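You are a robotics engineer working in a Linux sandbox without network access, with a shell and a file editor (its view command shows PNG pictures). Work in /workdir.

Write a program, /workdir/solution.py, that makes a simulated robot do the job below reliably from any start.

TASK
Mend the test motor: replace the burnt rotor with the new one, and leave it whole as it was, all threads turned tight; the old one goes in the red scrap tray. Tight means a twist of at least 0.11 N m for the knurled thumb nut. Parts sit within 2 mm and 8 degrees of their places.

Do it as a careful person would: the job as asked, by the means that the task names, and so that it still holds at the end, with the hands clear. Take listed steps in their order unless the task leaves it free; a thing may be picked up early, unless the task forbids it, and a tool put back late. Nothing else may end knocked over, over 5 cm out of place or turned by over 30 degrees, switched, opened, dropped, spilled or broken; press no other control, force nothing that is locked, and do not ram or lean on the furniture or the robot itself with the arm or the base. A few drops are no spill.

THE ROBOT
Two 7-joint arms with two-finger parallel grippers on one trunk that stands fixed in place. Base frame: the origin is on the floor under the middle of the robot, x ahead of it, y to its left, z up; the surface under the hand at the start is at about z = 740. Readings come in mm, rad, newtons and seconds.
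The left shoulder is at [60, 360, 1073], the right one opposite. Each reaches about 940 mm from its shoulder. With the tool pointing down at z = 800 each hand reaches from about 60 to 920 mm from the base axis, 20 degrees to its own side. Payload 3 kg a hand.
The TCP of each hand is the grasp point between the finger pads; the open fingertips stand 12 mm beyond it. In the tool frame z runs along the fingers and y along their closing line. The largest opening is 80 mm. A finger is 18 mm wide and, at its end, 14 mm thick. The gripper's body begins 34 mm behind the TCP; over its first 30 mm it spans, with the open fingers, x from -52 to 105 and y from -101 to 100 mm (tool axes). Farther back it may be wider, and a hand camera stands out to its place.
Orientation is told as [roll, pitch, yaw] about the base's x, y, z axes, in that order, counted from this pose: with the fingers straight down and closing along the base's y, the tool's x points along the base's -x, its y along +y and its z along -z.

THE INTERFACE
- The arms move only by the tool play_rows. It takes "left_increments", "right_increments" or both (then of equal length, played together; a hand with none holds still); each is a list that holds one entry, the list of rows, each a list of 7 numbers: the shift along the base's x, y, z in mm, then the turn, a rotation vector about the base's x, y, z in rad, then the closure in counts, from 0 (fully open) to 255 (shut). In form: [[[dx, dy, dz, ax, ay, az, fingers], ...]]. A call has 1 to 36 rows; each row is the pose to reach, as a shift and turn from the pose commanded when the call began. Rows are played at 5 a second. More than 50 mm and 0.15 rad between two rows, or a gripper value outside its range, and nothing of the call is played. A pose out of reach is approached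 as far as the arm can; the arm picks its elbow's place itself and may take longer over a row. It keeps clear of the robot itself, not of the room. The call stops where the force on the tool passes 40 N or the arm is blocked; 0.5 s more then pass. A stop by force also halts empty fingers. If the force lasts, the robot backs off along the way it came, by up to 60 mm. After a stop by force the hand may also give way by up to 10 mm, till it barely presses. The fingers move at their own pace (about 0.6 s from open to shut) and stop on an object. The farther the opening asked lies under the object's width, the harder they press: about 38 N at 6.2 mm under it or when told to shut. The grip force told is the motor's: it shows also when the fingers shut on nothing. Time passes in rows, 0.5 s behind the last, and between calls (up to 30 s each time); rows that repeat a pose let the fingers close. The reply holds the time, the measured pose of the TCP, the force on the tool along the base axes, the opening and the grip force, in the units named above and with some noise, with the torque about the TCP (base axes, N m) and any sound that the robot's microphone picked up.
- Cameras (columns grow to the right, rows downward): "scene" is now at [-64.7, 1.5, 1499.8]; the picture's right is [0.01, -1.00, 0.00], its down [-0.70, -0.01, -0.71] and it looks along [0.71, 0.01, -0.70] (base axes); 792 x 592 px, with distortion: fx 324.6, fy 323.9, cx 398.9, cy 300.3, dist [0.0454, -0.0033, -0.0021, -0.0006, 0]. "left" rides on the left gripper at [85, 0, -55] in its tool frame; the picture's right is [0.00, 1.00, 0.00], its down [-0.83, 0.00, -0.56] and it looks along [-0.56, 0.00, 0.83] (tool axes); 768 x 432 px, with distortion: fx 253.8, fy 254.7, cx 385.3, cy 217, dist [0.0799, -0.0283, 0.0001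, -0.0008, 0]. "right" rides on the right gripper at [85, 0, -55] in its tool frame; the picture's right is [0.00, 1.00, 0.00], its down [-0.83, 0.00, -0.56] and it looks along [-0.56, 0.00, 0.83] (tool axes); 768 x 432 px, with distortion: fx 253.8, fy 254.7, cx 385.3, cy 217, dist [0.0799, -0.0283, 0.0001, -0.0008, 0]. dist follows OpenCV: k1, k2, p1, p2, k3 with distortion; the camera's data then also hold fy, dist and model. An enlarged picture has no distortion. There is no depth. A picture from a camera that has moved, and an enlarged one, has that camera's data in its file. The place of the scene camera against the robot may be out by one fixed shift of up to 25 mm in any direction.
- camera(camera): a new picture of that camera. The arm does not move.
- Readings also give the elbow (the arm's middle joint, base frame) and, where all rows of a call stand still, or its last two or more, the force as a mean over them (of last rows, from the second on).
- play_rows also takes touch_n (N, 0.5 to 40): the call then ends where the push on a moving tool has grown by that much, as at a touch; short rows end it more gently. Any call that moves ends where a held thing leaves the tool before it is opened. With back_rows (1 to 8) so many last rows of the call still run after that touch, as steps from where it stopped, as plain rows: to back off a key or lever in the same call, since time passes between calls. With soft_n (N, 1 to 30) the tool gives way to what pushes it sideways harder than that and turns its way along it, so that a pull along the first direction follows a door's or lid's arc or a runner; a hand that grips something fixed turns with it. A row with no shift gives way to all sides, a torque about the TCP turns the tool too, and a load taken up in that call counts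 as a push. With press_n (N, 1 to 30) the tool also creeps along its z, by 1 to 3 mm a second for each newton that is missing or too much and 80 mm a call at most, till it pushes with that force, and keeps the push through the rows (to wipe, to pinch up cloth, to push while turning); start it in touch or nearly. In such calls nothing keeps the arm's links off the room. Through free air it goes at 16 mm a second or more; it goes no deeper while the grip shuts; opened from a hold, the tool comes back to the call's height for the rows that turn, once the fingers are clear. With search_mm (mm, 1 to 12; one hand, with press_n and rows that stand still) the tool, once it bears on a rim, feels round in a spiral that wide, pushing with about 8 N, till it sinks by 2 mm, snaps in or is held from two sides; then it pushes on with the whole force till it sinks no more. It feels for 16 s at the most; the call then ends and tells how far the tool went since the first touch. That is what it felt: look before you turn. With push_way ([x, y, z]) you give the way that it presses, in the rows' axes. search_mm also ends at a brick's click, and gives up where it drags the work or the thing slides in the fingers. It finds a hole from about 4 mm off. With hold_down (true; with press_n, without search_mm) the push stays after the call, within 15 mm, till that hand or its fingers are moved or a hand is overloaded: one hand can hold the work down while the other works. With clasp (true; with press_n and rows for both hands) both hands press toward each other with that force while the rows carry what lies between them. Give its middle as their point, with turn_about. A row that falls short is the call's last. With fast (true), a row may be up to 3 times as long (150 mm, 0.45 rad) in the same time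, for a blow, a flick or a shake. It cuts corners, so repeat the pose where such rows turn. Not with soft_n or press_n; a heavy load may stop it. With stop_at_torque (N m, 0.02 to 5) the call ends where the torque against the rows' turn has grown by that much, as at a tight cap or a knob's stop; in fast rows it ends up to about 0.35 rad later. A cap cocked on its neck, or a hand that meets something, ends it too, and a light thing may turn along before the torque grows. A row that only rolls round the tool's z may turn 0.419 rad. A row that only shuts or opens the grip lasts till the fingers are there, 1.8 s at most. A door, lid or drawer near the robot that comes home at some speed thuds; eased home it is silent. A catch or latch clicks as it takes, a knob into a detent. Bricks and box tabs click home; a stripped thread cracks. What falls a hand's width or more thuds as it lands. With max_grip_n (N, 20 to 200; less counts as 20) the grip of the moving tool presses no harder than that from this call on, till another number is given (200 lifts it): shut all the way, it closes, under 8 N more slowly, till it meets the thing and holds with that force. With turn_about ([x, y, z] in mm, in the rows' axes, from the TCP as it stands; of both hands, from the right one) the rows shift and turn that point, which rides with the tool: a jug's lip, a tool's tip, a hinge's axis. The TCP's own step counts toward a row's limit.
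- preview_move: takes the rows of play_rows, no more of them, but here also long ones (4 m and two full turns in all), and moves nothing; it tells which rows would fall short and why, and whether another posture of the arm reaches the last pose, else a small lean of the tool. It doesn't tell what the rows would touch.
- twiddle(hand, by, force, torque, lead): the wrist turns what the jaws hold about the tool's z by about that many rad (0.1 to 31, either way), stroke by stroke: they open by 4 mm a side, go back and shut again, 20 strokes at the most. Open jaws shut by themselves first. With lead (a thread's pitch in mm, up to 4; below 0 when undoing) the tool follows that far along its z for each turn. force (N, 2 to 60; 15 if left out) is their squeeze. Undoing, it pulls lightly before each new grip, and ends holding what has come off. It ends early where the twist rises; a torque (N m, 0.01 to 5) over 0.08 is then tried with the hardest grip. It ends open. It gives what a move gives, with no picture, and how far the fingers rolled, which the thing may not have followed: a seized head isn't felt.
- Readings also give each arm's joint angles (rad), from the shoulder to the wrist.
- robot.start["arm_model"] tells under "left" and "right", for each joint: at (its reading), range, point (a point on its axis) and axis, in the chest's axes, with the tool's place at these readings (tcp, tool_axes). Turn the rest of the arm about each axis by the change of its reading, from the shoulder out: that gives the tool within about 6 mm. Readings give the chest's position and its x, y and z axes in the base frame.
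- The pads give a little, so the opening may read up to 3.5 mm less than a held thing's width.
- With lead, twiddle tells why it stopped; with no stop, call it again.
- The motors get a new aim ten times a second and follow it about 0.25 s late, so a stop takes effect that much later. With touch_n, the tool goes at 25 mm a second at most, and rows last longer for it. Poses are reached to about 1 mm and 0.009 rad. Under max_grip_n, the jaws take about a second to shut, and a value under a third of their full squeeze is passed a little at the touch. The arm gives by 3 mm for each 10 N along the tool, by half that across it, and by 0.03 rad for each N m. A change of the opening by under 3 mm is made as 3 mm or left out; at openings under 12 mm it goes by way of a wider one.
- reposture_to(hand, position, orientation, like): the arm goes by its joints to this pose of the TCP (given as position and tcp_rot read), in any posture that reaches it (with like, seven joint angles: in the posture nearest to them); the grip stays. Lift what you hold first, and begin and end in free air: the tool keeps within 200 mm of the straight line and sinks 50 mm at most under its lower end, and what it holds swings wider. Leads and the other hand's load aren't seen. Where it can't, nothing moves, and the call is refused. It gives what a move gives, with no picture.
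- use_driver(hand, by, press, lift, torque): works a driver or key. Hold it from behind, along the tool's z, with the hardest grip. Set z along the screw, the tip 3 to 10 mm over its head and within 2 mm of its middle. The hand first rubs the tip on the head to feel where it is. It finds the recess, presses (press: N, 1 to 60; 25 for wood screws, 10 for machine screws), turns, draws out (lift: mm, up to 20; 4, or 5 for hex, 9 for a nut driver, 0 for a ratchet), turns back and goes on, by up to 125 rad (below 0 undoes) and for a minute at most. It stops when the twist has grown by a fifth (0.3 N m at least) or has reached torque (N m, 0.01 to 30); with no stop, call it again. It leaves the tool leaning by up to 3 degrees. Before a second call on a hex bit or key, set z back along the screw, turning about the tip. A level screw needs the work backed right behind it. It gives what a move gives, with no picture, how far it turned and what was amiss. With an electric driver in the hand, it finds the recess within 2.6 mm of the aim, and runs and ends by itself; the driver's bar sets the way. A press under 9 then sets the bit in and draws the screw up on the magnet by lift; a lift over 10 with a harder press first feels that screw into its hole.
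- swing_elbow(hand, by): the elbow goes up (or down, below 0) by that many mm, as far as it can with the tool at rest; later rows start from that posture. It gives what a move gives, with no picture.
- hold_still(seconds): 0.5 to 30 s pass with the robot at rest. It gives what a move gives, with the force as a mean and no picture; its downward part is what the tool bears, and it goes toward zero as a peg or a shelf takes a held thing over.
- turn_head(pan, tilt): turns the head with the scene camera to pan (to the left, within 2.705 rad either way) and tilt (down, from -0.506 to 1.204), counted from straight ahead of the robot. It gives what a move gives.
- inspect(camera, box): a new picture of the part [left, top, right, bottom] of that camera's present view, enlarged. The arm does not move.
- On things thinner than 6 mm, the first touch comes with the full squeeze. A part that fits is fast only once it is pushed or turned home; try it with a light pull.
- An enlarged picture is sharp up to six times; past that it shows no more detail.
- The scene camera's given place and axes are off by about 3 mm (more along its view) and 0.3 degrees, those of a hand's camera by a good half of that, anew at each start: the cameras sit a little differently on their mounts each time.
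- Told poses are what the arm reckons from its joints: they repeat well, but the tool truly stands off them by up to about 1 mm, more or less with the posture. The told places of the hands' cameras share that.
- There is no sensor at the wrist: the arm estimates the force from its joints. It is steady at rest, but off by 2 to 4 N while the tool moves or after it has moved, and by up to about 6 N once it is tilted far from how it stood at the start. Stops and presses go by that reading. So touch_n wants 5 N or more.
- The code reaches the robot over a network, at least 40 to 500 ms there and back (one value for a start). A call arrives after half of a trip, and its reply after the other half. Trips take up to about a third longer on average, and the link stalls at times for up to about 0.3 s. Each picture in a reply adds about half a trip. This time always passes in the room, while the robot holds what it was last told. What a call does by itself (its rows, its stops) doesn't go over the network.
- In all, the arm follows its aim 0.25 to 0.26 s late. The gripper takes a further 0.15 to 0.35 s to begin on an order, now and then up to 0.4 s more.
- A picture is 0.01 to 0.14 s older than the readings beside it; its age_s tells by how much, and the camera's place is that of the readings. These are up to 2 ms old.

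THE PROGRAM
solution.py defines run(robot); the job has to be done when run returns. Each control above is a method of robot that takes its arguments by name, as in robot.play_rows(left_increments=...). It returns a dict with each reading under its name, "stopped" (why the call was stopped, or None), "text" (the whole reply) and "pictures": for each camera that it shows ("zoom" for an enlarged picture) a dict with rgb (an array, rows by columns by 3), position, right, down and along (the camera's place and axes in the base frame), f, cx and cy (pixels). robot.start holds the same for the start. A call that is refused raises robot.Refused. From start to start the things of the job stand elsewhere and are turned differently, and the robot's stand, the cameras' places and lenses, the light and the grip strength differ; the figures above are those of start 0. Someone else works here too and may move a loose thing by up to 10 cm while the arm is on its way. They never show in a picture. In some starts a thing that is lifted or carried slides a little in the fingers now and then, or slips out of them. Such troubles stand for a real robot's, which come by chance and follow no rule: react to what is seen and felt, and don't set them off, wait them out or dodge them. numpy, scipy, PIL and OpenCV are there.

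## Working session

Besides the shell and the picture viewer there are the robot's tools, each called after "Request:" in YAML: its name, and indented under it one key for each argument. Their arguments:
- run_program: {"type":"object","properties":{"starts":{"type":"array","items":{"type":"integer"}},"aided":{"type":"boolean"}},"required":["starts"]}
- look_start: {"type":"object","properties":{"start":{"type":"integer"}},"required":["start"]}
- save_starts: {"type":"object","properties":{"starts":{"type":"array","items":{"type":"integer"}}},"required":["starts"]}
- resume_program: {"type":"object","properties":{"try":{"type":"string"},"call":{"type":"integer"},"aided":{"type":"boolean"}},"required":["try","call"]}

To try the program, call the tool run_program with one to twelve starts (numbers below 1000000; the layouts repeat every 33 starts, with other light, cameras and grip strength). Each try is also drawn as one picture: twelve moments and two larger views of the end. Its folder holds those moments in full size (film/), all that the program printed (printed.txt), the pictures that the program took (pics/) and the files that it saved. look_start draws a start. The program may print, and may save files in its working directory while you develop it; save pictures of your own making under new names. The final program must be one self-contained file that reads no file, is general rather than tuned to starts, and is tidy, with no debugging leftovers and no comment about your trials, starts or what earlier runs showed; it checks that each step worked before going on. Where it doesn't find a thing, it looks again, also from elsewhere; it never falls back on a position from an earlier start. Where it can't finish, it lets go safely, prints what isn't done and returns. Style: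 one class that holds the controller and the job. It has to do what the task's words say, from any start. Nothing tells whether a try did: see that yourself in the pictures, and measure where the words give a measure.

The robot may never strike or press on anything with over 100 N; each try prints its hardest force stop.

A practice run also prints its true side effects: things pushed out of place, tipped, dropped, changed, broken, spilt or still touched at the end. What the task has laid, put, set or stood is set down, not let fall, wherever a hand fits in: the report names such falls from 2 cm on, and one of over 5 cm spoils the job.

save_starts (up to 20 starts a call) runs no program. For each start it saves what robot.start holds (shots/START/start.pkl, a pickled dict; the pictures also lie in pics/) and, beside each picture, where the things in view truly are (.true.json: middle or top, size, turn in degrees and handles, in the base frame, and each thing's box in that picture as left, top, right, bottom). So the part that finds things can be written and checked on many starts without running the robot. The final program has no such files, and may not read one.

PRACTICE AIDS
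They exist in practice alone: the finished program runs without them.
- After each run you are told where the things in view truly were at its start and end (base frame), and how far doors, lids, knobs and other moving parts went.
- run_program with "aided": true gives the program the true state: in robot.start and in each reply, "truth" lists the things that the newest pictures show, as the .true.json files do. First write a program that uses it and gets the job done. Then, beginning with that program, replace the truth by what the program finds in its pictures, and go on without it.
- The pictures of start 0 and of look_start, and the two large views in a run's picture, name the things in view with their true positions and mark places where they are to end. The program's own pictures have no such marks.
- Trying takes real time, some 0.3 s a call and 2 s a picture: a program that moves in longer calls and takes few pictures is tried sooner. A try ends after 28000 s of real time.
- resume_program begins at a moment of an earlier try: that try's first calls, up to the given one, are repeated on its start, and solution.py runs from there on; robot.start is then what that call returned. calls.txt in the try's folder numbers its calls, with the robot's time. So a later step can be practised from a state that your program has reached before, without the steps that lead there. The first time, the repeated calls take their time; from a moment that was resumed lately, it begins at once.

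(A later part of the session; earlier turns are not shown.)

```bash
cd /workdir/dev; cat src/b_sight.py
```

```text
# ---- Pictures

def optics(picture):
    """The camera's data of a picture, with pixel centres at whole numbers."""
    return SimpleNamespace(place=np.array(picture["position"], float),
                           axes=np.array([picture["right"], picture["down"], picture["along"]], float),
                           focal=np.array([picture["f"], picture.get("fy", picture["f"])]),
                           middle=np.array([picture["cx"], picture["cy"]]) - 0.5,
                           dist=picture.get("dist", (0, 0)), size=np.array(picture["rgb"].shape[1::-1]))


def mounted(view, pose):
    """The same view with its camera at a pose."""
    return SimpleNamespace(**{**vars(view), "place": pose[0], "axes": pose[1].T})


def project(view, points):
    """The pixels of points, and their depths."""
    seen = (points - view.place) @ view.axes.T
    depth = seen[..., 2]
    flat = seen[..., :2] / np.maximum(depth, 1.0)[..., None]
    square = np.minimum((flat ** 2).sum(-1, keepdims=True), 2.5)
    return flat * (1 + view.dist[0] * square + view.dist[1] * square ** 2) * view.focal + view.middle, depth


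def rays(view, pixels):
    """The ways from the camera through pixels, per unit of depth."""
    bent = (pixels - view.middle) / view.focal
    flat = bent
    for _ in range(4):
        square = np.minimum((flat ** 2).sum(-1, keepdims=True), 2.5)
        flat = bent / (1 + view.dist[0] * square + view.dist[1] * square ** 2)
    return flat @ view.axes[:2] + view.axes[2]


def cast(origin, ways, scene):
    """For each ray the depth, the colour and the number of the first (shape, p, R) of the scene that it meets."""
    depth, colour, which = np.full(len(ways), np.inf), np.full(len(ways), ANY), np.full(len(ways), -1)
    for number, (shape, p, R) in enumerate(scene):
        near = np.flatnonzero(np.linalg.norm(np.cross(unit(ways), p - origin), axis=1) < shape.radius)
        normals = shape.normals @ R.T
        slope = ways[near] @ normals.T + 1e-12
        reach = (shape.offsets - normals @ (origin - p)) / slope
        enter = np.maximum.reduceat(np.where(slope < 0, reach, -np.inf), shape.first, 1)
        leave = np.minimum.reduceat(np.where(slope > 0, reach, np.inf), shape.first, 1)
        enter[(enter > leave) | (enter < 0)] = np.inf
        nearer = enter.min(1) < depth[near]
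        near, enter = near[nearer], enter[nearer]
        depth[near], colour[near], which[near] = enter.min(1), shape.colours[enter.argmin(1)], number
        bright = colour[near] == BRIGHT
        faces = np.abs(reach[nearer][bright] - depth[near[bright], None]).argmin(1)
        colour[near[bright]] = np.where(normals[faces, 2] > 0.6, PALE, ANY)
    return depth, colour, which


def outline(view, shape, p, R, spacing):
    """Points about so far apart on the shape's edges that face the camera, and the edges' ways."""
    facing = (shape.normals @ (R.T @ (view.place - p)) > shape.offsets)[shape.sides]
    a, b = (shape.ends[(facing[:, 0] != facing[:, 1]) | facing[:, 0] & shape.sharp] @ R.T + p).swapaxes(0, 1)
    ends = np.cumsum(np.linalg.norm(b - a, axis=1))
    along = np.arange(spacing / 2, ends[-1], spacing)
    edge = np.searchsorted(ends, along)
    way = unit(b - a)[edge]
    return b[edge] - way * (ends[edge] - along)[:, None], way


def ramp(value, none, full):
    return np.clip((value - none) / (full - none), 0, 1)


def tones(rgb):
    """Warmth, greenness and brightness; a colour cast shifts each by a constant."""
    red, green, blue = np.log(rgb + 6.0).transpose(2, 0, 1)
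    return np.dstack([red - blue, green - (red + blue) / 2, (red + green + blue) / 3])


def mat_tones(view):
    """The tones of the bench mat, from a view in which it fills most of the bench ahead."""
    ways = rays(view, np.stack(np.meshgrid(*(np.arange(0, n, 4) for n in view.size)), -1))
    on_top = view.place + ways * (TABLE - view.place[2]) / ways[..., 2:]
    return np.median(tones(view.rgb)[::4, ::4][(np.abs(on_top[..., :2] - (850, 0)) < (200, 500)).all(-1)], 0)


def colour_shares(rgb, mat):
    """How well each pixel goes with each colour, from 0 to 1, given the tones of the bench mat."""
    warmth, green, bright = (tones(rgb) - mat).transpose(2, 0, 1)
    thing, strong = ramp(warmth, 0.18, 0.36), ramp(warmth, 0.7, 1.0)
    hue = green / np.maximum(warmth - 0.5, 0.3)
    red, grey = ramp(hue, -0.2, -0.4), thing * (1 - strong)
    glare = ramp(rgb[..., 0], 235, 250) * ramp(rgb[..., 1] - rgb[..., 2], 8, 20)
    copper = strong * (1 - red) * ramp(hue, 0.24, 0.17)
    brass = np.maximum(ramp(warmth, 0.5, 0.75) * ramp(hue, 0.12, 0.2), glare)
    pale, dark = grey * ramp(bright, -0.5, -0.1), grey * ramp(bright, 0.3, -0.1)
    shares = 1 - thing, strong * red, copper, brass, pale, dark, grey, thing, np.ones_like(grey)
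    return np.dstack(shares).astype(np.float32)


def inside(view, pixels, depth, margin=0):
    return (depth > 20) & (pixels >= margin).all(-1) & (pixels <= view.size - 1 - margin).all(-1)


def nearest(view, pixels):
    """The row and the column of each point in the picture."""
    column, row = np.moveaxis(np.clip(pixels + 0.5, 0, view.size - 1).astype(int), -1, 0)
    return row, column


def backdrop(view, scene, stride=3):
    """The depth at each pixel if only the scene were there, and how well the picture goes with that."""
    grid = np.stack(np.meshgrid(*(np.arange(n)[1::stride] for n in view.size)), -1)
    depth, colour, which = cast(view.place, rays(view, grid.reshape(-1, 2)), scene + view.own)
    depth[(which < 0) | (which >= len(scene))] = 0
    rows, columns = (np.minimum(np.arange(n) // stride, m - 1) for n, m in zip(view.size[::-1], grid.shape))
    depth, colour = (a.reshape(grid.shape[:2])[rows][:, columns] for a in (depth, colour))
    return depth, np.take_along_axis(view.shares, colour[..., None], 2)[..., 0]


def skin(shape, R, rng, count):
    """Points on what shows of a shape's lowest 120 mm from above and in front, and their colours."""
    points, colours = [], []
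    corners = shape.ends.reshape(-1, 3) @ R.T
    for eye in (level(np.arange(6) * np.pi / 3) * 0.8 + UP) * 2000:
        ways = unit(rng.uniform(corners.min(0), corners.max(0), (3 * count, 3)) - eye)
        depth, colour, which = cast(eye, ways, [(shape, np.zeros(3), R)])
        points.append(eye + ways[which == 0] * depth[which == 0, None])
        colours.append(colour[which == 0])
    points, colours = np.concatenate(points), np.concatenate(colours)
    order = rng.permutation(np.flatnonzero((points[:, 2] < 120) & (points[:, 0] > -100)))[:count]
    return points[order], colours[order]


def search(views, scene, shape, key, rests, allowed, free):
    """Likely poses of a shape, best first. Trials start from the rests (a height and axes, turned about the
    vertical) at pixels of the key colour that the scene doesn't account for; free ones may then rise and tip."""
    rng = np.random.default_rng(0)
    behind = [backdrop(view, scene) for view in views]
    spread = np.array([1, 1, free, free, free, 1]) * np.repeat([shape.radius / 2, 1], 3)

    def evidence(p, R, points, colours):
        world = p[:, None] + points @ R.swapaxes(1, 2)
        weight, total = np.where(colours == key, 2.0, 1.0), 0.0
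        for view, (far, explained) in zip(views, behind):
            pixels, depth = project(view, world)
            at = nearest(view, pixels)
            gain = 1.7 * view.shares[(*at, colours)] - 0.7 - explained[at]
            total = total + (gain * (inside(view, pixels, depth) & (depth < far[at] + 5))) @ weight
        return np.where(allowed(p, R), total / weight.sum() / len(views), -9.0)

    found = []
    for height, rest in rests:
        points, colours = skin(shape, rest, rng, 500 if shape.radius > 200 else 150)
        p, R = np.zeros((0, 3)), np.zeros((0, 3, 3))
        for view, (far, explained) in zip(views, behind):
            seeds = np.argwhere((view.shares[..., key] - explained > 0.5) & (far > 0))[:, ::-1]
            if len(seeds) and key in colours:
                count = 6000 // len(views)
                ways, yaws = rays(view, rng.choice(seeds, count)), turn(rng.uniform(-np.pi, np.pi, (count, 1)) * UP)
                spots = (yaws @ rng.choice(points[colours == key], count)[..., None])[..., 0]
                places = view.place + ways * ((height + spots[:, 2] - view.place[2]) / ways[:, 2])[:, None] - spots
                keep = allowed(places, yaws)
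                p, R = np.concatenate([p, places[keep]]), np.concatenate([R, yaws[keep]])
        marks = evidence(p, R, points, colours)
        for _ in range(3):
            if not len(p) or marks.max() < -0.5:
                break
            at, axes = p[marks.argmax()], R[marks.argmax()]
            marks[(np.linalg.norm(p - at, axis=1) < shape.radius) & (R[:, :, 0] @ axes[:, 0] > 0.7)] = -9
            for size in 0.25 * 0.8 ** np.arange(12):
                steps = np.vstack([np.zeros(6), size * spread * rng.normal(size=(80, 6))])
                near_p, near_R = at + steps[:, :3], turn(steps[:, 3:]) @ axes
                gains = evidence(near_p, near_R, points, colours)
                at, axes = near_p[gains.argmax()], near_R[gains.argmax()]
            found.append((gains.max(), (at, axes @ rest)))
    return [pose for mark, pose in sorted(found, key=lambda entry: -entry[0])[:5] if mark > 0]


def edges(view, scene, shape, p, R, reach):
    """Looks for the shape's edges within reach of their places. For each point it returns how a change of pose
    moves it, how far off the edge is, how clear that edge is, and whether two colours should meet there."""
    scale = max(np.linalg.norm(p - view.place), 50) / view.focal[0]
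    points, ways = outline(view, shape, p, R, max(3 * scale, shape.radius / 80))
    pixels, depth = project(view, points)
    scene = scene + view.own + [(shape, p, R)]
    keep = np.flatnonzero(inside(view, pixels, depth, 4))
    keep = keep[cast(view.place, (points[keep] - view.place) / depth[keep, None], scene)[0] > depth[keep] - 0.3]
    if not len(keep):
        return np.zeros((0, 6)), *np.zeros((3, 0))
    points, ways, pixels = points[keep], ways[keep], pixels[keep]
    across = unit((project(view, points + 0.1 * ways)[0] - pixels + 1e-9) @ [[0, 1], [-1, 0]])
    slope = np.stack([((project(view, points + 0.1 * axis)[0] - pixels) * across).sum(1) * 10 for axis in EYE], 1)
    pitch = 1 / np.linalg.norm(slope, axis=1)
    colours = [cast(view.place, rays(view, pixels + side * across), scene)[1] for side in (-1.5, 1.5)]
    steps = np.arange(-int(reach / scale) - 5, int(reach / scale) + 6)
    lines = pixels[:, None] + steps[:, None] * across[:, None]
    rgb = cv2.remap(view.rgb, lines.astype(np.float32), None, cv2.INTER_LINEAR, borderMode=cv2.BORDER_REPLICATE)
    first, second = (view.shares[(*nearest(view, lines), colour[:, None])] for colour in colours)
    contrast = np.linalg.norm(rgb[:, 2:] - rgb[:, :-2], axis=-1)[:, 1:-1] / np.sqrt(rgb.sum(-1) + 30)[:, 2:-2]
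    index = np.arange(len(points))
    agrees = first[:, :-4] * second[:, 4:]
    best = (np.sqrt(contrast) * (agrees + 0.15) * np.exp(-(steps[2:-2] / steps[-1]) ** 2))[:, 1:-1].argmax(1) + 1
    for _ in range(2):
        best = np.clip(best + contrast[index[:, None], best[:, None] + [-1, 0, 1]].argmax(1) - 1, 1, len(steps) - 6)
    before, peak, after = contrast[index[:, None], best[:, None] + [-1, 0, 1]].T
    off = steps[best + 2] + np.clip((after - before) / np.maximum(4 * peak - 2 * before - 2 * after, 1e-6), -1, 1)
    clear = ramp(peak, 0.15, 0.8) * (peak >= np.maximum(before, after)) * (0.8 * agrees[index, best] + 0.2)
    return (np.c_[slope, np.cross(points - p, slope)] * pitch[:, None], off * pitch, clear,
            (colours[0] != colours[1]).astype(float))


def fit(views, scene, shape, pose, spread, reach=4.0, axes=EYE):
    """Fits a shape to the edges in the views; spread is the doubt in the pose's shift and turn, by these axes.
    Returns the pose and the share of its outline that was found."""
    p, R = pose
    axes = np.kron(np.eye(2), axes)
    trust = axes / np.square(spread) @ axes.T
    pixel = min(np.linalg.norm(p - view.place) / view.focal[0] for view in views)
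    for reach in reach * np.array([1, 0.6, 0.3, 0.15]):
        seen = [edges(view, scene, shape, p, R, reach) for view in views]
        effect, off, clear, border = map(np.concatenate, zip(*seen))
        weight = clear * (0.4 + 0.6 * border) * 30 / max(len(off), 150) / max(pixel, 0.2) ** 2
        step, strayed = np.zeros(6), np.r_[p - pose[0], rotvec(R @ pose[1].T)]
        for width in max(reach, 2 * pixel) * np.array([1, 0.7, 0.5, 0.4]):
            rows = effect.T * weight / (1 + ((off - effect @ step) / width) ** 2) ** 2
            step = np.linalg.solve(rows @ effect + trust, rows @ off - trust @ strayed)
        p, R = p + step[:3], turn(step[3:]) @ R
    found = clear * (np.abs(off - effect @ step) < 0.5 + 1.5 * pixel)
    share = 0.5 + 0.5 * border
    return (p, R), found @ share / max(share.sum(), 15)


def best_fit(views, scene, shape, poses, spread, reach=4.0, axes=EYE, margin=0.12):
    """Like fit, but from many poses, as a shape's edges are easily mistaken for each other. The first pose counts
    unless another one does better by the margin."""
    trials = [fit(views, scene, shape, pose, spread, reach, axes) for pose in poses]
    best = max(trials, key=lambda trial: trial[1] + margin * (trial is trials[0]))
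    return best if best is trials[0] else fit(views, scene, shape, best[0], spread, reach, axes)


def pad_shape(opening):
    """The sides of the pads and their backing that face the hand's camera."""
    return solid([piece for side in (-1, 1) for colour, inner, outer in ((DARK, 0, 9.4), (PALE, 9.4, 14.2))
                  for low, high in [sorted((side * (opening / 2 + inner), side * (opening / 2 + outer)))]
                  for piece in block(colour, (8.9, low, -6), (9, high, 8.9))])


def finger_shape(opening):
    return solid(paired(block(DARK, (-9, opening / 2, -6), (9, opening / 2 + 14.5, 10))
                        + block(PALE, (-11, opening / 2, -60), (11, 75, -6))))
```

```bash
cd /workdir/dev; cat src/c_motion.py src/d_look.py
```

```text
class MotorRepair:
    def __init__(self, robot):
        self.robot = robot
        self.state = robot.start
        self.arms = {hand: self.arm_model(hand) for hand in HANDS}
        self.cameras = {hand: self.camera_model(hand) for hand in HANDS}
        self.aim = {hand: self.pose(hand) for hand in HANDS}
        self.free_moves = {hand: 1 for hand in HANDS}
        self.opening = {hand: 50.0 for hand in HANDS}
        self.held = {hand: None for hand in HANDS}
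        self.working = HANDS[0]
        self.things = {"table": (UP * TABLE, EYE)}
        self.missing = {name: (AHEAD, EYE) for name in ("leaflet", "tray", "whole", "holder", "new rotor")}
        self.turned = {nut: TURNS for nut in NUTS}
        self.laid = set()
        self.failed = []

    # ---- The arms' model

    def arm_model(self, hand):
        told = self.robot.start["arm_model"][hand]
        chest, axes = np.array(self.state["chest position"]), np.array(self.state["chest axes"])
        arm = {"at": np.array(told["at"]), "range": np.array(told["range"]),
               "point": told["point"] @ axes + chest, "axis": unit(told["axis"] @ axes),
               "tcp": told["tcp"] @ axes + chest, "tool": (told["tool_axes"] @ axes).T}
        arm["middle"] = arm["range"][6].mean()
        R, t = self.chain(arm, np.zeros(7))
        balls = R[5] @ arm["point"][5] + t[5] + LINKS[:, 1:4] * [1, -SIDE[hand], 1]
        arm["balls"] = np.einsum("kji,kj->ki", R[LINKS[:, 0]], balls - t[LINKS[:, 0]])
        return arm

    @staticmethod
    def chain(arm, q):
        """How each link has turned and shifted from the model's posture at the joint angles q."""
        steps = turn((arm["axis"] * (q - arm["at"])[..., None]).reshape(-1, 3)).reshape(*q.shape, 3, 3)
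        R, t = [EYE], [np.zeros(3)]
        for i in range(7):
            R.append(R[-1] @ steps[..., i, :, :])
            t.append(t[-1] + (R[-2] - R[-1]) @ arm["point"][i])
        return np.stack(R[1:], -3), np.stack(t[1:], -2)

    def balls(self, hand, q):
        R, t = self.chain(self.arms[hand], q)
        link = LINKS[:, 0]
        return np.einsum("...kij,kj->...ki", R[..., link, :, :], self.arms[hand]["balls"]) + t[..., link, :]

    def miss(self, hand, q, p, R):
        """The way from the tool to the pose (in m and rad) and what each joint does to the tool."""
        arm = self.arms[hand]
        turns, shifts = self.chain(arm, q)
        last = turns[..., 6, :, :]
        tcp = last @ arm["tcp"] + shifts[..., 6, :]
        axes = np.einsum("...kij,kj->...ki", turns, arm["axis"])
        points = np.einsum("...kij,kj->...ki", turns, arm["point"]) + shifts
        error = np.concatenate([(p - tcp) / 1000, rotvec(R @ (last @ arm["tool"]).swapaxes(-1, -2))], -1)
        return error, np.concatenate([np.cross(axes, tcp[..., None, :] - points) / 1000, axes], -1)

    @staticmethod
    def joint_step(error, effect):
        step = (effect @ np.linalg.solve(effect.swapaxes(-1, -2) @ effect + 1e-5 * np.eye(6), error[..., None]))[..., 0]
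        return step * 0.3 / np.maximum(np.abs(step).max(-1, keepdims=True), 0.3)

    def joint_room(self, hand, q):
        """How far the posture is from a joint's end, a stretched elbow and a straight wrist."""
        low, high = self.arms[hand]["range"].T
        return np.minimum(np.minimum(q - low, high - q).min(-1), np.minimum(q[..., 3] - 0.55, q[..., 5] - 0.25))

    def postures(self, hand, p, R):
        """Joint angles with the elbow up for many poses, and their joint room (below 0: out of reach)."""
        arm = self.arms[hand]
        q = np.tile([0, 0.6, 0, 1.5, 0, 1.0, 0], (len(p), 1))
        out = p - arm["point"][0]
        q[:, 0] = np.arctan2(out[:, 1], out[:, 0]) * arm["axis"][0, 2]
        error, effect = self.miss(hand, q, p, R)
        q[:, 6] = (error[:, 3:] * effect[:, 6, 3:]).sum(1)
        for _ in range(25):
            error, effect = self.miss(hand, q, p, R)
            effect[:, 2] = 0
            q += self.joint_step(error, effect)
            q[:, 3] = np.maximum(q[:, 3], 0.55)
        q[:, 6] = arm["middle"] + wrap(q[:, 6] - arm["middle"])
        room = np.minimum(self.joint_room(hand, q), 2.6 - np.abs(q[:, 4]))
        return q, np.where(np.abs(error).max(1) < 5e-4, room, -1.0)

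    def crossing(self, hand, start, end):
        """Poses on a straight line at which the tool stands as it would if the joints moved evenly."""
        arm, q, last = self.arms[hand], self.joints(hand), self.postures(hand, *stacked([end]))[0][0]
        count = int(np.abs(last - q).max() / 0.7) + 2
        axes = self.chain(arm, np.linspace(q, last, count))[0][:, 6] @ arm["tool"]
        return [start, *list(zip(np.linspace(start[0], end[0], count), axes))[1:-1], end]

    def trace(self, hand, q, poses):
        """The joint angles that the robot will take along the poses, or None where it can't follow."""
        path = []
        for p, R in poses:
            for _ in range(3):
                error, effect = self.miss(hand, q, p, R)
                q = q + self.joint_step(error, effect)
            if np.abs(error).max() > 2e-3 or self.joint_room(hand, q) < -0.02:
                return None
            path.append(q)

    # ---- Clearance

    def scene(self, *skip):
        return [(SHAPES[name], *pose) for name, pose in self.things.items() if name not in skip]

    def obstacles(self, *skip):
        return np.concatenate([placed(shape.boxes, p, R) for shape, p, R in self.scene(*skip)])

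    def arm_boxes(self, hand):
        balls = list(zip(self.balls(hand, self.joints(hand)), LINKS[:, 4]))[2::2]
        return np.concatenate([placed(hand_boxes(80), *self.pose(hand)),
                               boxes(*[(middle - radius, middle + radius) for middle, radius in balls])])

    def arm_gap(self, hand, q, around):
        """The arm's least gap in each posture; it counts a third, as the arm's shape is less sure."""
        return (point_gap(self.balls(hand, q), around).min(-1) - LINKS[:, 4]).min(-1) / 3

    @staticmethod
    def tool_gap(shape, p, R, around, bonus=0.0):
        """The least gap of boxes that ride with the tool, at each pose; a gap to what lies beneath gets the bonus."""
        near = around[point_gap(p, around).min(0) < 200]
        if not len(near):
            return np.full(len(p), 99.0)
        shape = placed(shape, p, R)
        beneath = heights(near)[1] < heights(shape)[0][..., None] - 1
        return (box_gap(shape, near) + bonus * beneath).min((1, 2))

    def rate(self, hand, poses, opening, *skip, least=0.0):
        """A mark for each of the tool's poses, about the clearance in mm, and the wrist's angle there."""
        p, R = poses
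        marks, wrists, around = np.full(len(p), -99.0), np.zeros(len(p)), self.obstacles(*skip)
        for i in range(0, len(p), 200):
            gaps = self.tool_gap(hand_boxes(opening), p[i:i + 200], R[i:i + 200], around, 10.0)
            ok = np.flatnonzero(gaps > least)
            if len(ok):
                q, room = self.postures(hand, p[i + ok], R[i + ok])
                reach = np.minimum(self.arm_gap(hand, q, around), 50 * room)
                marks[i + ok], wrists[i + ok] = np.where(reach > 1, np.minimum(gaps[ok], reach), -99), q[:, 6]
        return marks, wrists

    def rate_with_ways(self, hand, poses, opening, *skip, least=0.0):
        """Like rate, but for the ways to each pose as well, along the tool and from above."""
        marks, wrists = self.rate(hand, poses, opening, *skip, least=least)
        ok = np.flatnonzero(marks > least)
        tools = poses[0][ok], poses[1][ok]
        ways = [np.concatenate(parts) for parts in zip(backed(tools, 25), backed(tools, 50), raised(tools, 40))]
        marks[ok] = np.minimum(marks[ok], self.rate(hand, ways, opening, *skip, least=least)[0].reshape(3, -1).min(0))
        return marks, wrists

    # ---- Moving

    def call(self, control, **arguments):
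        self.state = getattr(self.robot, control)(**arguments)
        return self.state["stopped"]

    def pose(self, hand):
        return (np.array(self.state[hand + "_position"], float),
                Rotation.from_euler("xyz", self.state[hand + "_tcp_rot"]).as_matrix() @ DOWN)

    def joints(self, hand):
        return np.array(self.state[hand + "_joint angles"], float)

    def width(self, hand):
        return self.state[hand + "_gripper_width"]

    def row(self, hand, shift=(0, 0, 0), spin=(0, 0, 0)):
        return [*map(float, shift), *map(float, spin), float(np.clip((80 - self.opening[hand]) * 255 / 80, 0, 255))]

    def reset_aim(self, hand):
        self.aim[hand], self.free_moves[hand] = self.pose(hand), 1

    def rows(self, hand, rows, **options):
        """Plays rows and keeps track of the pose commanded, which the measured one scatters round."""
        p, R = self.aim[hand]
        p, R = p + rows[-1][:3], turn(rows[-1][3:6]) @ R
        stopped = self.call("play_rows", **{hand + "_increments": [rows]}, **options)
        at, axes = self.pose(hand)
        if stopped or "press_n" in options or np.linalg.norm(at - p) > 2:
            self.reset_aim(hand)
        else:
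            share = max(1 / self.free_moves[hand], 0.2)
            self.aim[hand] = p + share * (at - p), turn(share * rotvec(axes @ R.T)) @ R
            self.free_moves[hand] += 1
        load = self.held[hand]
        if load and (self.width(hand) < load.width / 2 or "left the tool" in (stopped or "")):
            self.held[hand] = None
            self.lose(load.name, compose((at, axes), inverse(load.pose)), "has slipped from the fingers")
        return stopped

    def play(self, hand, poses, **options):
        """Goes through the poses. A stop is a fault, unless a touch was reckoned with."""
        for i in range(0, len(poses), 21):
            at, axes = self.aim[hand]
            rows = [self.row(hand, p - at, rotvec(R @ axes.T)) for p, R in poses[i:i + 21]]
            stopped = self.rows(hand, rows, **options)
            if stopped and "touch_n" in options:
                return
            if stopped:
                self.missing.update({name: self.things[name] for name in BIG_THINGS if name in self.things})
                raise RuntimeError("the %s arm was stopped: %s" % (hand, stopped))

    def move(self, hand, pose, step=40.0, **options):
        self.play(hand, line(self.aim[hand], pose, step), **options)

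    def feel(self, hand, pose, step=3.0):
        """Goes slowly to a pose, but no farther than a touch; returns the distance left."""
        self.move(hand, pose, step, touch_n=10)
        return apart(self.pose(hand), pose)[0]

    def jaws(self, hand, opening):
        self.opening[hand] = opening
        self.rows(hand, [self.row(hand)])

    def route(self, hand, goal):
        """The lowest way to the pose that is clear of everything, or None."""
        start, q, load = self.aim[hand], self.joints(hand), self.held[hand]
        shape, step = hand_boxes(max(self.opening[hand], self.width(hand))), 25.0 if load else 40.0
        if load:
            shape = np.concatenate([shape, placed(SHAPES[load.name].boxes, *inverse(load.pose))])
        around = np.concatenate([self.obstacles(), self.arm_boxes(HANDS[hand == "left"])])
        best, best_gap = None, 0.0
        lowest = max(start[0][2], goal[0][2])
        above = [TABLE + height for height in (70, 110, 145, 190, 240, 330, 400) if TABLE + height > lowest + 10]
        for height in [None, lowest] + above:
            up, over = ((np.append(p[:2], height or p[2]), R) for p, R in (start, goal))
            corners = [start, *self.crossing(hand, up, over), goal]
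            poses = [pose for a, b in zip(corners, corners[1:]) for pose in line(a, b, step)]
            path = self.trace(hand, q, poses)
            if path is None:
                continue
            gaps = np.minimum(self.arm_gap(hand, np.vstack([q, path]), around),
                              self.tool_gap(shape, *stacked([start] + poses), around))
            clear = gaps[1:].min() >= min(gaps[0] - 0.5, max(gaps[-1] - 0.5, -4), 0)
            gap = clear * (gaps.min() - min(gaps[0], gaps[-1], 15.0) + 15.0)
            if gap >= 14:
                return poses
            if gap > best_gap:
                best, best_gap = poses, gap
        return best

    def back_off(self, hand):
        """Goes to the rest pose or, if there is no clear way to it, up."""
        self.play(hand, self.route(hand, REST_POSE[hand]) or line(self.aim[hand], raised(self.aim[hand], 40)))

    def rise(self, hand):
        self.move(hand, raised(self.aim[hand], max(REST_POSE[hand][0][2] - self.aim[hand][0][2], 0)))

    def untangle(self, hand):
        """Takes an arm up and then, by its joints, to the rest pose with the elbow up."""
        p, R = REST_POSE[hand]
        self.attempt(self.rise, hand)
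        if self.aim[hand][0][2] > p[2] - 60:
            like = self.postures(hand, p[None], R[None])[0][0]
            self.call("reposture_to", hand=hand, position=p.tolist(), orientation=[0, 0, 0], like=like.tolist())
            self.reset_aim(hand)

    def travel(self, hand, *goals):
        """Goes through free air to the first of the poses that it finds a way to, and returns its number."""
        for way_out in (self.back_off, self.untangle, None):
            if abs(self.joints(hand)[2]) > 0.35:
                self.call("swing_elbow", hand=hand, by=300)
            for number, goal in enumerate(goals[:6]):
                poses = self.route(hand, goal)
                if poses:
                    self.play(hand, poses)
                    return number
            if way_out:
                way_out(hand)
        raise RuntimeError("the %s arm finds no clear way" % hand)

    def take_turn(self, hand):
        """Gets the other arm out of the way."""
        other, self.working = HANDS[hand == "left"], hand
        if apart(self.aim[other], REST_POSE[other])[0] > 20:
            self.travel(other, REST_POSE[other])

    # ---- Looking

    def camera_model(self, hand):
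        lens = optics(self.state["pictures"][hand])
        mount = compose(inverse(self.pose(hand)), (lens.place, lens.axes.T))
        return SimpleNamespace(lens=lens, told=mount, mount=mount, mat=None)

    def picture(self, hand, point=None, size=0.0):
        """A view from the hand's camera: all that it sees, or a field of that size round a point."""
        camera, load = self.cameras[hand], self.held[hand]
        if point is None:
            picture = self.robot.camera(camera=hand)["pictures"][hand]
        else:
            lens = mounted(camera.lens, compose(self.pose(hand), camera.mount))
            pixel, depth = project(lens, point)
            half = np.clip(lens.focal[1] * size / 2 / max(depth, 50), 36, lens.size[1] / 2)
            pixel = np.clip(pixel, half, lens.size - half)
            box = [*map(float, pixel - half), *map(float, pixel + half)]
            picture = self.robot.inspect(camera=hand, box=box)["pictures"]["zoom"]
        view = optics(picture)
        view.tool = compose((view.place, view.axes.T), inverse(camera.told))
        view = mounted(view, compose(view.tool, camera.mount))
        view.own = [(finger_shape(self.width(hand)), *view.tool)]
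        if load:
            view.own.append((SHAPES[load.name], *compose(view.tool, inverse(load.pose))))
        view.rgb = cv2.GaussianBlur(picture["rgb"].astype(np.float32), (0, 0), 0.8)
        if camera.mat is None:
            camera.mat = mat_tones(view)
        view.shares = colour_shares(view.rgb, camera.mat)
        return view

    def calibrate(self, hand):
        """Finds the true mount of a hand's camera from where it sees the pads."""
        view, shape = self.picture(hand, self.aim[hand][0], 60), pad_shape(self.width(hand))
        view.own, (p, R) = [], view.tool
        shifts = np.mgrid[-4:5:2, -4:5:2, -3:4:3].reshape(3, -1).T @ view.axes
        tool, quality = max((fit([view], [], shape, (p + shift, R), [3] * 3 + [0.003] * 3, 2.5) for shift in shifts),
                            key=lambda result: result[1])
        if quality > 0.25:
            self.cameras[hand].mount = compose(inverse(tool), (view.place, view.axes.T))

    def survey(self):
        """A view of the bench from each hand."""
        for hand in sorted(HANDS, key=lambda hand: SIDE[hand] * self.aim[hand][0][1]):
            self.travel(hand, SURVEY_POSE[hand])
        views = []
        for hand, camera in self.cameras.items():
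            view = self.picture(hand)
            if camera.mount is camera.told:
                self.calibrate(hand)
            views.append(mounted(view, compose(view.tool, camera.mount)))
        return views

    def lookout(self, point, height, views=()):
        """Takes a hand to where it sees the point from so high, and from a side that the views don't show."""
        poses = [backed((point, slanted(azimuth, tilt)), height / np.cos(tilt))
                 for tilt in (0, -0.35, 0.35, -0.7) for azimuth in np.arange(12) * np.pi / 6]
        eyes = compose(stacked(poses), self.cameras[self.working].mount)[0]
        fresh = np.min([np.full(len(eyes), 150)] + [np.linalg.norm(eyes - view.place, axis=1) for view in views], 0)
        unhidden = cast(point + UP * 5, eyes - point, self.scene())[0] > 1
        worth = fresh / 30 + 8 * unhidden + 8 * unit(eyes - point)[:, 2]
        choices = []
        for hand in HANDS:
            marks, wrists = self.rate(hand, stacked(poses), 50)
            effort = np.abs(wrists - self.joints(hand)[6]) / 3 + 2 * (hand != self.working)
            gains = np.minimum(marks, 12) + worth - effort
            choices += [(gains[number], hand, number) for number in np.flatnonzero(marks > 4)]
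        if not choices:
            return None
        hand = max(choices)[1]
        self.take_turn(hand)
        self.travel(hand, *[poses[number] for _, which, number in sorted(choices, reverse=True) if which == hand])
        return hand

    def settled(self, name, pose):
        """The pose nearest to the given one in which a part lies flat on what is under it."""
        p, R = squared(name, pose)
        rest = max((rest for rest, _ in RESTS[kind(name)]), key=lambda rest: rest[2] @ R[2])
        R = turn(swing(R @ rest[2], UP)) @ R
        depth = cast(p + UP * 6, -UP[None], self.scene(name))[0][0]
        return raised((p, R), 6 - min(depth, p[2] + 6 - TABLE) + foot(SHAPES[name], R))

    def spot(self, name, views, near=AHEAD, within=600):
        """Poses near a place at which a thing may lie, each with how well it fits the views; the best first."""
        shape, scene, around = SHAPES[name], self.scene(name), self.obstacles(name)

        def allowed(p, R):
            if name == "leaflet":
                return (np.abs(p[:, 0] - 600) < 150) & (np.abs(p[:, 1]) < 400) & (R[:, 0, 0] > 0.8)
            on_motor = name in SEATS and np.linalg.norm((p - self.things["motor"][0])[:, :2], axis=1) < 70
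            return ((np.abs(p[:, :2] - (780, 0)) < (300, 540)).all(1) & ((p[:, 2] < TABLE + 55) | on_motor)
                    & (np.linalg.norm((p - near)[:, :2], axis=1) < within))

        def sunk(pose):
            cores = placed(shape.boxes, *pose)
            cores[:, 1] *= 0.7
            return box_gap(cores, around).min() < -2.5

        def in_sight(pose):
            corners, shares = shape.ends[:, 0] @ pose[1].T + pose[0] + 3 * UP, []
            for view in views:
                shown = corners[inside(view, *project(view, corners))]
                shares.append((cast(view.place, shown - view.place, scene)[0] > 1).sum() / max(len(shown), 1))
            return ramp(max(shares), 0, 0.7)

        if name not in SEATS:
            found = []
            for pose in search(views, scene, shape, KEYS[name], [(TABLE, EYE)], allowed, 0):
                for reach in np.clip(shape.radius / np.array([5, 8, 12]), 4, 50):
                    pose, quality = fit(views, scene, shape, pose, (reach, reach, 0.5, 0.003, 0.003, 0.2), reach)
                found.append((pose, quality * in_sight(pose)))
            return sorted(found, key=lambda result: -result[1])
        rests = [(TABLE + top + foot(shape, R), R) for R, _ in RESTS[kind(name)] for top in (0, 12, 70, 102)]
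        poses = search(views, scene, shape, KEYS[name], rests, allowed, 0.5)
        if kind(name) != "bridge":
            poses += [(p, R @ DOWN) for p, R in poses]
        found, rocking = [], [ROCKING[kind(name)] / 2] * 2
        for pose in poses:
            loose, quality = fit(views, scene, shape, pose, (10, 10, 5, 0.15, 0.15, 0.2), 6)
            flat, flat_quality = fit(views, scene, shape, self.settled(name, loose), (10, 10, 0.5, *rocking, 0.2), 4)
            propped = box_gap(placed(shape.boxes, *loose), self.obstacles(name, "table")).min() < 3
            quality = (quality - 0.05) * propped
            pose, quality = (loose, quality) if quality > flat_quality else (flat, flat_quality)
            found.append((pose, quality * in_sight(pose) / (1 + 2 * sunk(pose))))
        if allowed(self.seat(name)[0][None], None)[0]:
            found.append(fit(views, scene, shape, raised(self.seat(name), 3), (2, 2, 5, 0.1, 0.1, 0.05), 6))
        return sorted(found, key=lambda result: -result[1])

    def find(self, name, views):
        """Looks for a missing thing in the views, then in new ones from ever farther round its last place.
        What seems to be a part is looked at from close by before it is believed."""
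        last, radius, checked = self.missing[name][0], SHAPES[name].radius, []
        for shift in [(0, 0)] * 4 + [(0, 220), (0, -220), (130, 0), (-90, 130), (-90, -130), (0, 400), (0, -400)]:
            found = self.spot(name, views[-3:]) if len(views) > 1 else []
            if found and name in SEATS:
                place = max(found, key=lambda result: result[1] - np.linalg.norm(result[0][0] - last) / 2000
                            - sum(0.3 for old in checked if np.linalg.norm(result[0][0] - old) < radius))[0][0]
                checked.append(place)
                hand = self.lookout(place, 100, views[-2:])
                close = [self.picture(hand, place, 2 * radius + 50)] if hand else []
                found = self.spot(name, close + views[-2:], place, radius + 20)
            if found and found[0][1] > 0.4:
                return found[0][0]
            point = np.clip(last + (*shift, 0), (620, -420, TABLE), (900, 420, TABLE))
            hand = self.lookout(point, 200 if name in SEATS else 340, views)
            if hand:
                views.append(self.picture(hand))
        raise RuntimeError("the %s is nowhere to be seen" % name)

    def find_missing(self):
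        views = [] if set(self.missing) <= set(SEATS) else self.survey()
        for name in list(self.missing):
            p, R = self.find(name, views)
            before = self.missing.pop(name)[1]
            if name in ("bridge", "whole") and np.trace(before.T @ R @ FLIP) > np.trace(before.T @ R):
                R = R @ FLIP
            if name == "whole":
                self.things["motor"] = p, turn(swing(R[:, 2], UP)) @ R
                self.working = "left" if p[1] > 0 else "right"
                self.things.update({part: self.seat(part) for part in SEATS if part != "new rotor"})
            else:
                self.things[name] = squared(name, (p, R)) if name in SEATS else (p, R)

    def lose(self, name, pose, why="is not where it was"):
        self.things.pop(name, None)
        self.missing[name] = pose
        raise RuntimeError("the %s %s" % (name, why))

    def seat(self, name):
        return compose(self.things["motor"], (np.array(SEATS[name], float), EYE))

    def height(self, name):
        """How high a part stands over its seat; infinite unless it is on the motor and in line with the seat."""
        if name not in self.things:
            return np.inf
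        p, R = compose(inverse(self.seat(name)), self.things[name])
        return p[2] if np.hypot(*p[:2]) < (9 if name in NUTS else 5) and R[2, 2] > 0.98 else np.inf

    def see_motor(self, view, *skip):
        """Fits the motor anew, as each hand sees it a little elsewhere, and moves the parts on it along."""
        p, R = old = self.things["motor"]
        parts = {name: compose(inverse(old), self.things[name]) for name in SEATS if self.height(name) < np.inf}
        seated = [name for name in parts if name not in skip and self.height(name) < 3]
        shape = solid(PIECES["motor"] + [piece for name in seated for piece in moved(PIECES[name], SEATS[name])])
        poses = [(np.append(p[:2], TABLE) + R[:, 1] * shift, R) for shift in (0, 3, -3)]
        (p, R), quality = best_fit([view], self.scene("motor", *seated), shape, poses, (2, 2, 1, 0.001, 0.001, 0.01),
                                   margin=0.04)
        if quality > 0.25:
            pose = p, turn(swing(R[:, 2], UP)) @ R
            self.things.update({name: compose(pose, at) for name, at in parts.items()}, motor=pose)

    def look(self, hand, name):
        """Sees where a part stands now, and returns how far that is from where it was thought to be."""
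        before, shape = self.things[name], SHAPES[name]
        if self.height(name) < np.inf:
            view = self.picture(hand, raised(self.things["motor"], 90)[0], 115)
            self.see_motor(view, name)
            poses, spread = [self.things[name]], (0.3, 0.3, 3, 0.01, 0.01, 0.01)
        else:
            view = self.picture(hand, before[0], 2 * shape.radius + 30)
            shifts = [level(step * np.pi / 6) * shape.radius * (1 + step % 2) / 6 for step in range(12)]
            poses = [before] + [(before[0] + shift, before[1]) for shift in shifts]
            spread = (5, 5, 1, *[ROCKING[kind(name)]] * 2, 0.2)
        pose, quality = best_fit([view], self.scene(name), shape, poses, spread, 6)
        if quality < 0.35:
            self.lose(name, before)
        self.things[name] = squared(name, pose)
        return np.linalg.norm(pose[0] - before[0]) + apart(pose, before)[1] * shape.radius

    def see_load(self, hand, view, *others):
        """Sees how the held part sits in the fingers: as thought, slid from there, or as in one of the other poses
        of the tool in its frame. Returns whether it could be made out."""
        load, shape = self.held[hand], view.own.pop()[0]
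        guesses = [load.pose, *others] + [compose(load.pose, slide) for slide in SLIDES]
        poses = [compose(view.tool, inverse(guess)) for guess in guesses]
        pose, quality = best_fit([view], self.scene(), shape, poses, (1, 0.3, 2, 0.01, 0.08, 0.01), 6, view.tool[1])
        if quality > 0.3:
            load.pose = compose(inverse(pose), view.tool)
        view.own.append((shape, *compose(view.tool, inverse(load.pose))))
        return quality > 0.3

    def look_at_load(self, hand, *others):
        load = self.held[hand]
        middle = compose(self.aim[hand], inverse(load.pose))[0]
        return self.see_load(hand, self.picture(hand, middle, 2 * SHAPES[load.name].radius + 30), *others)
```

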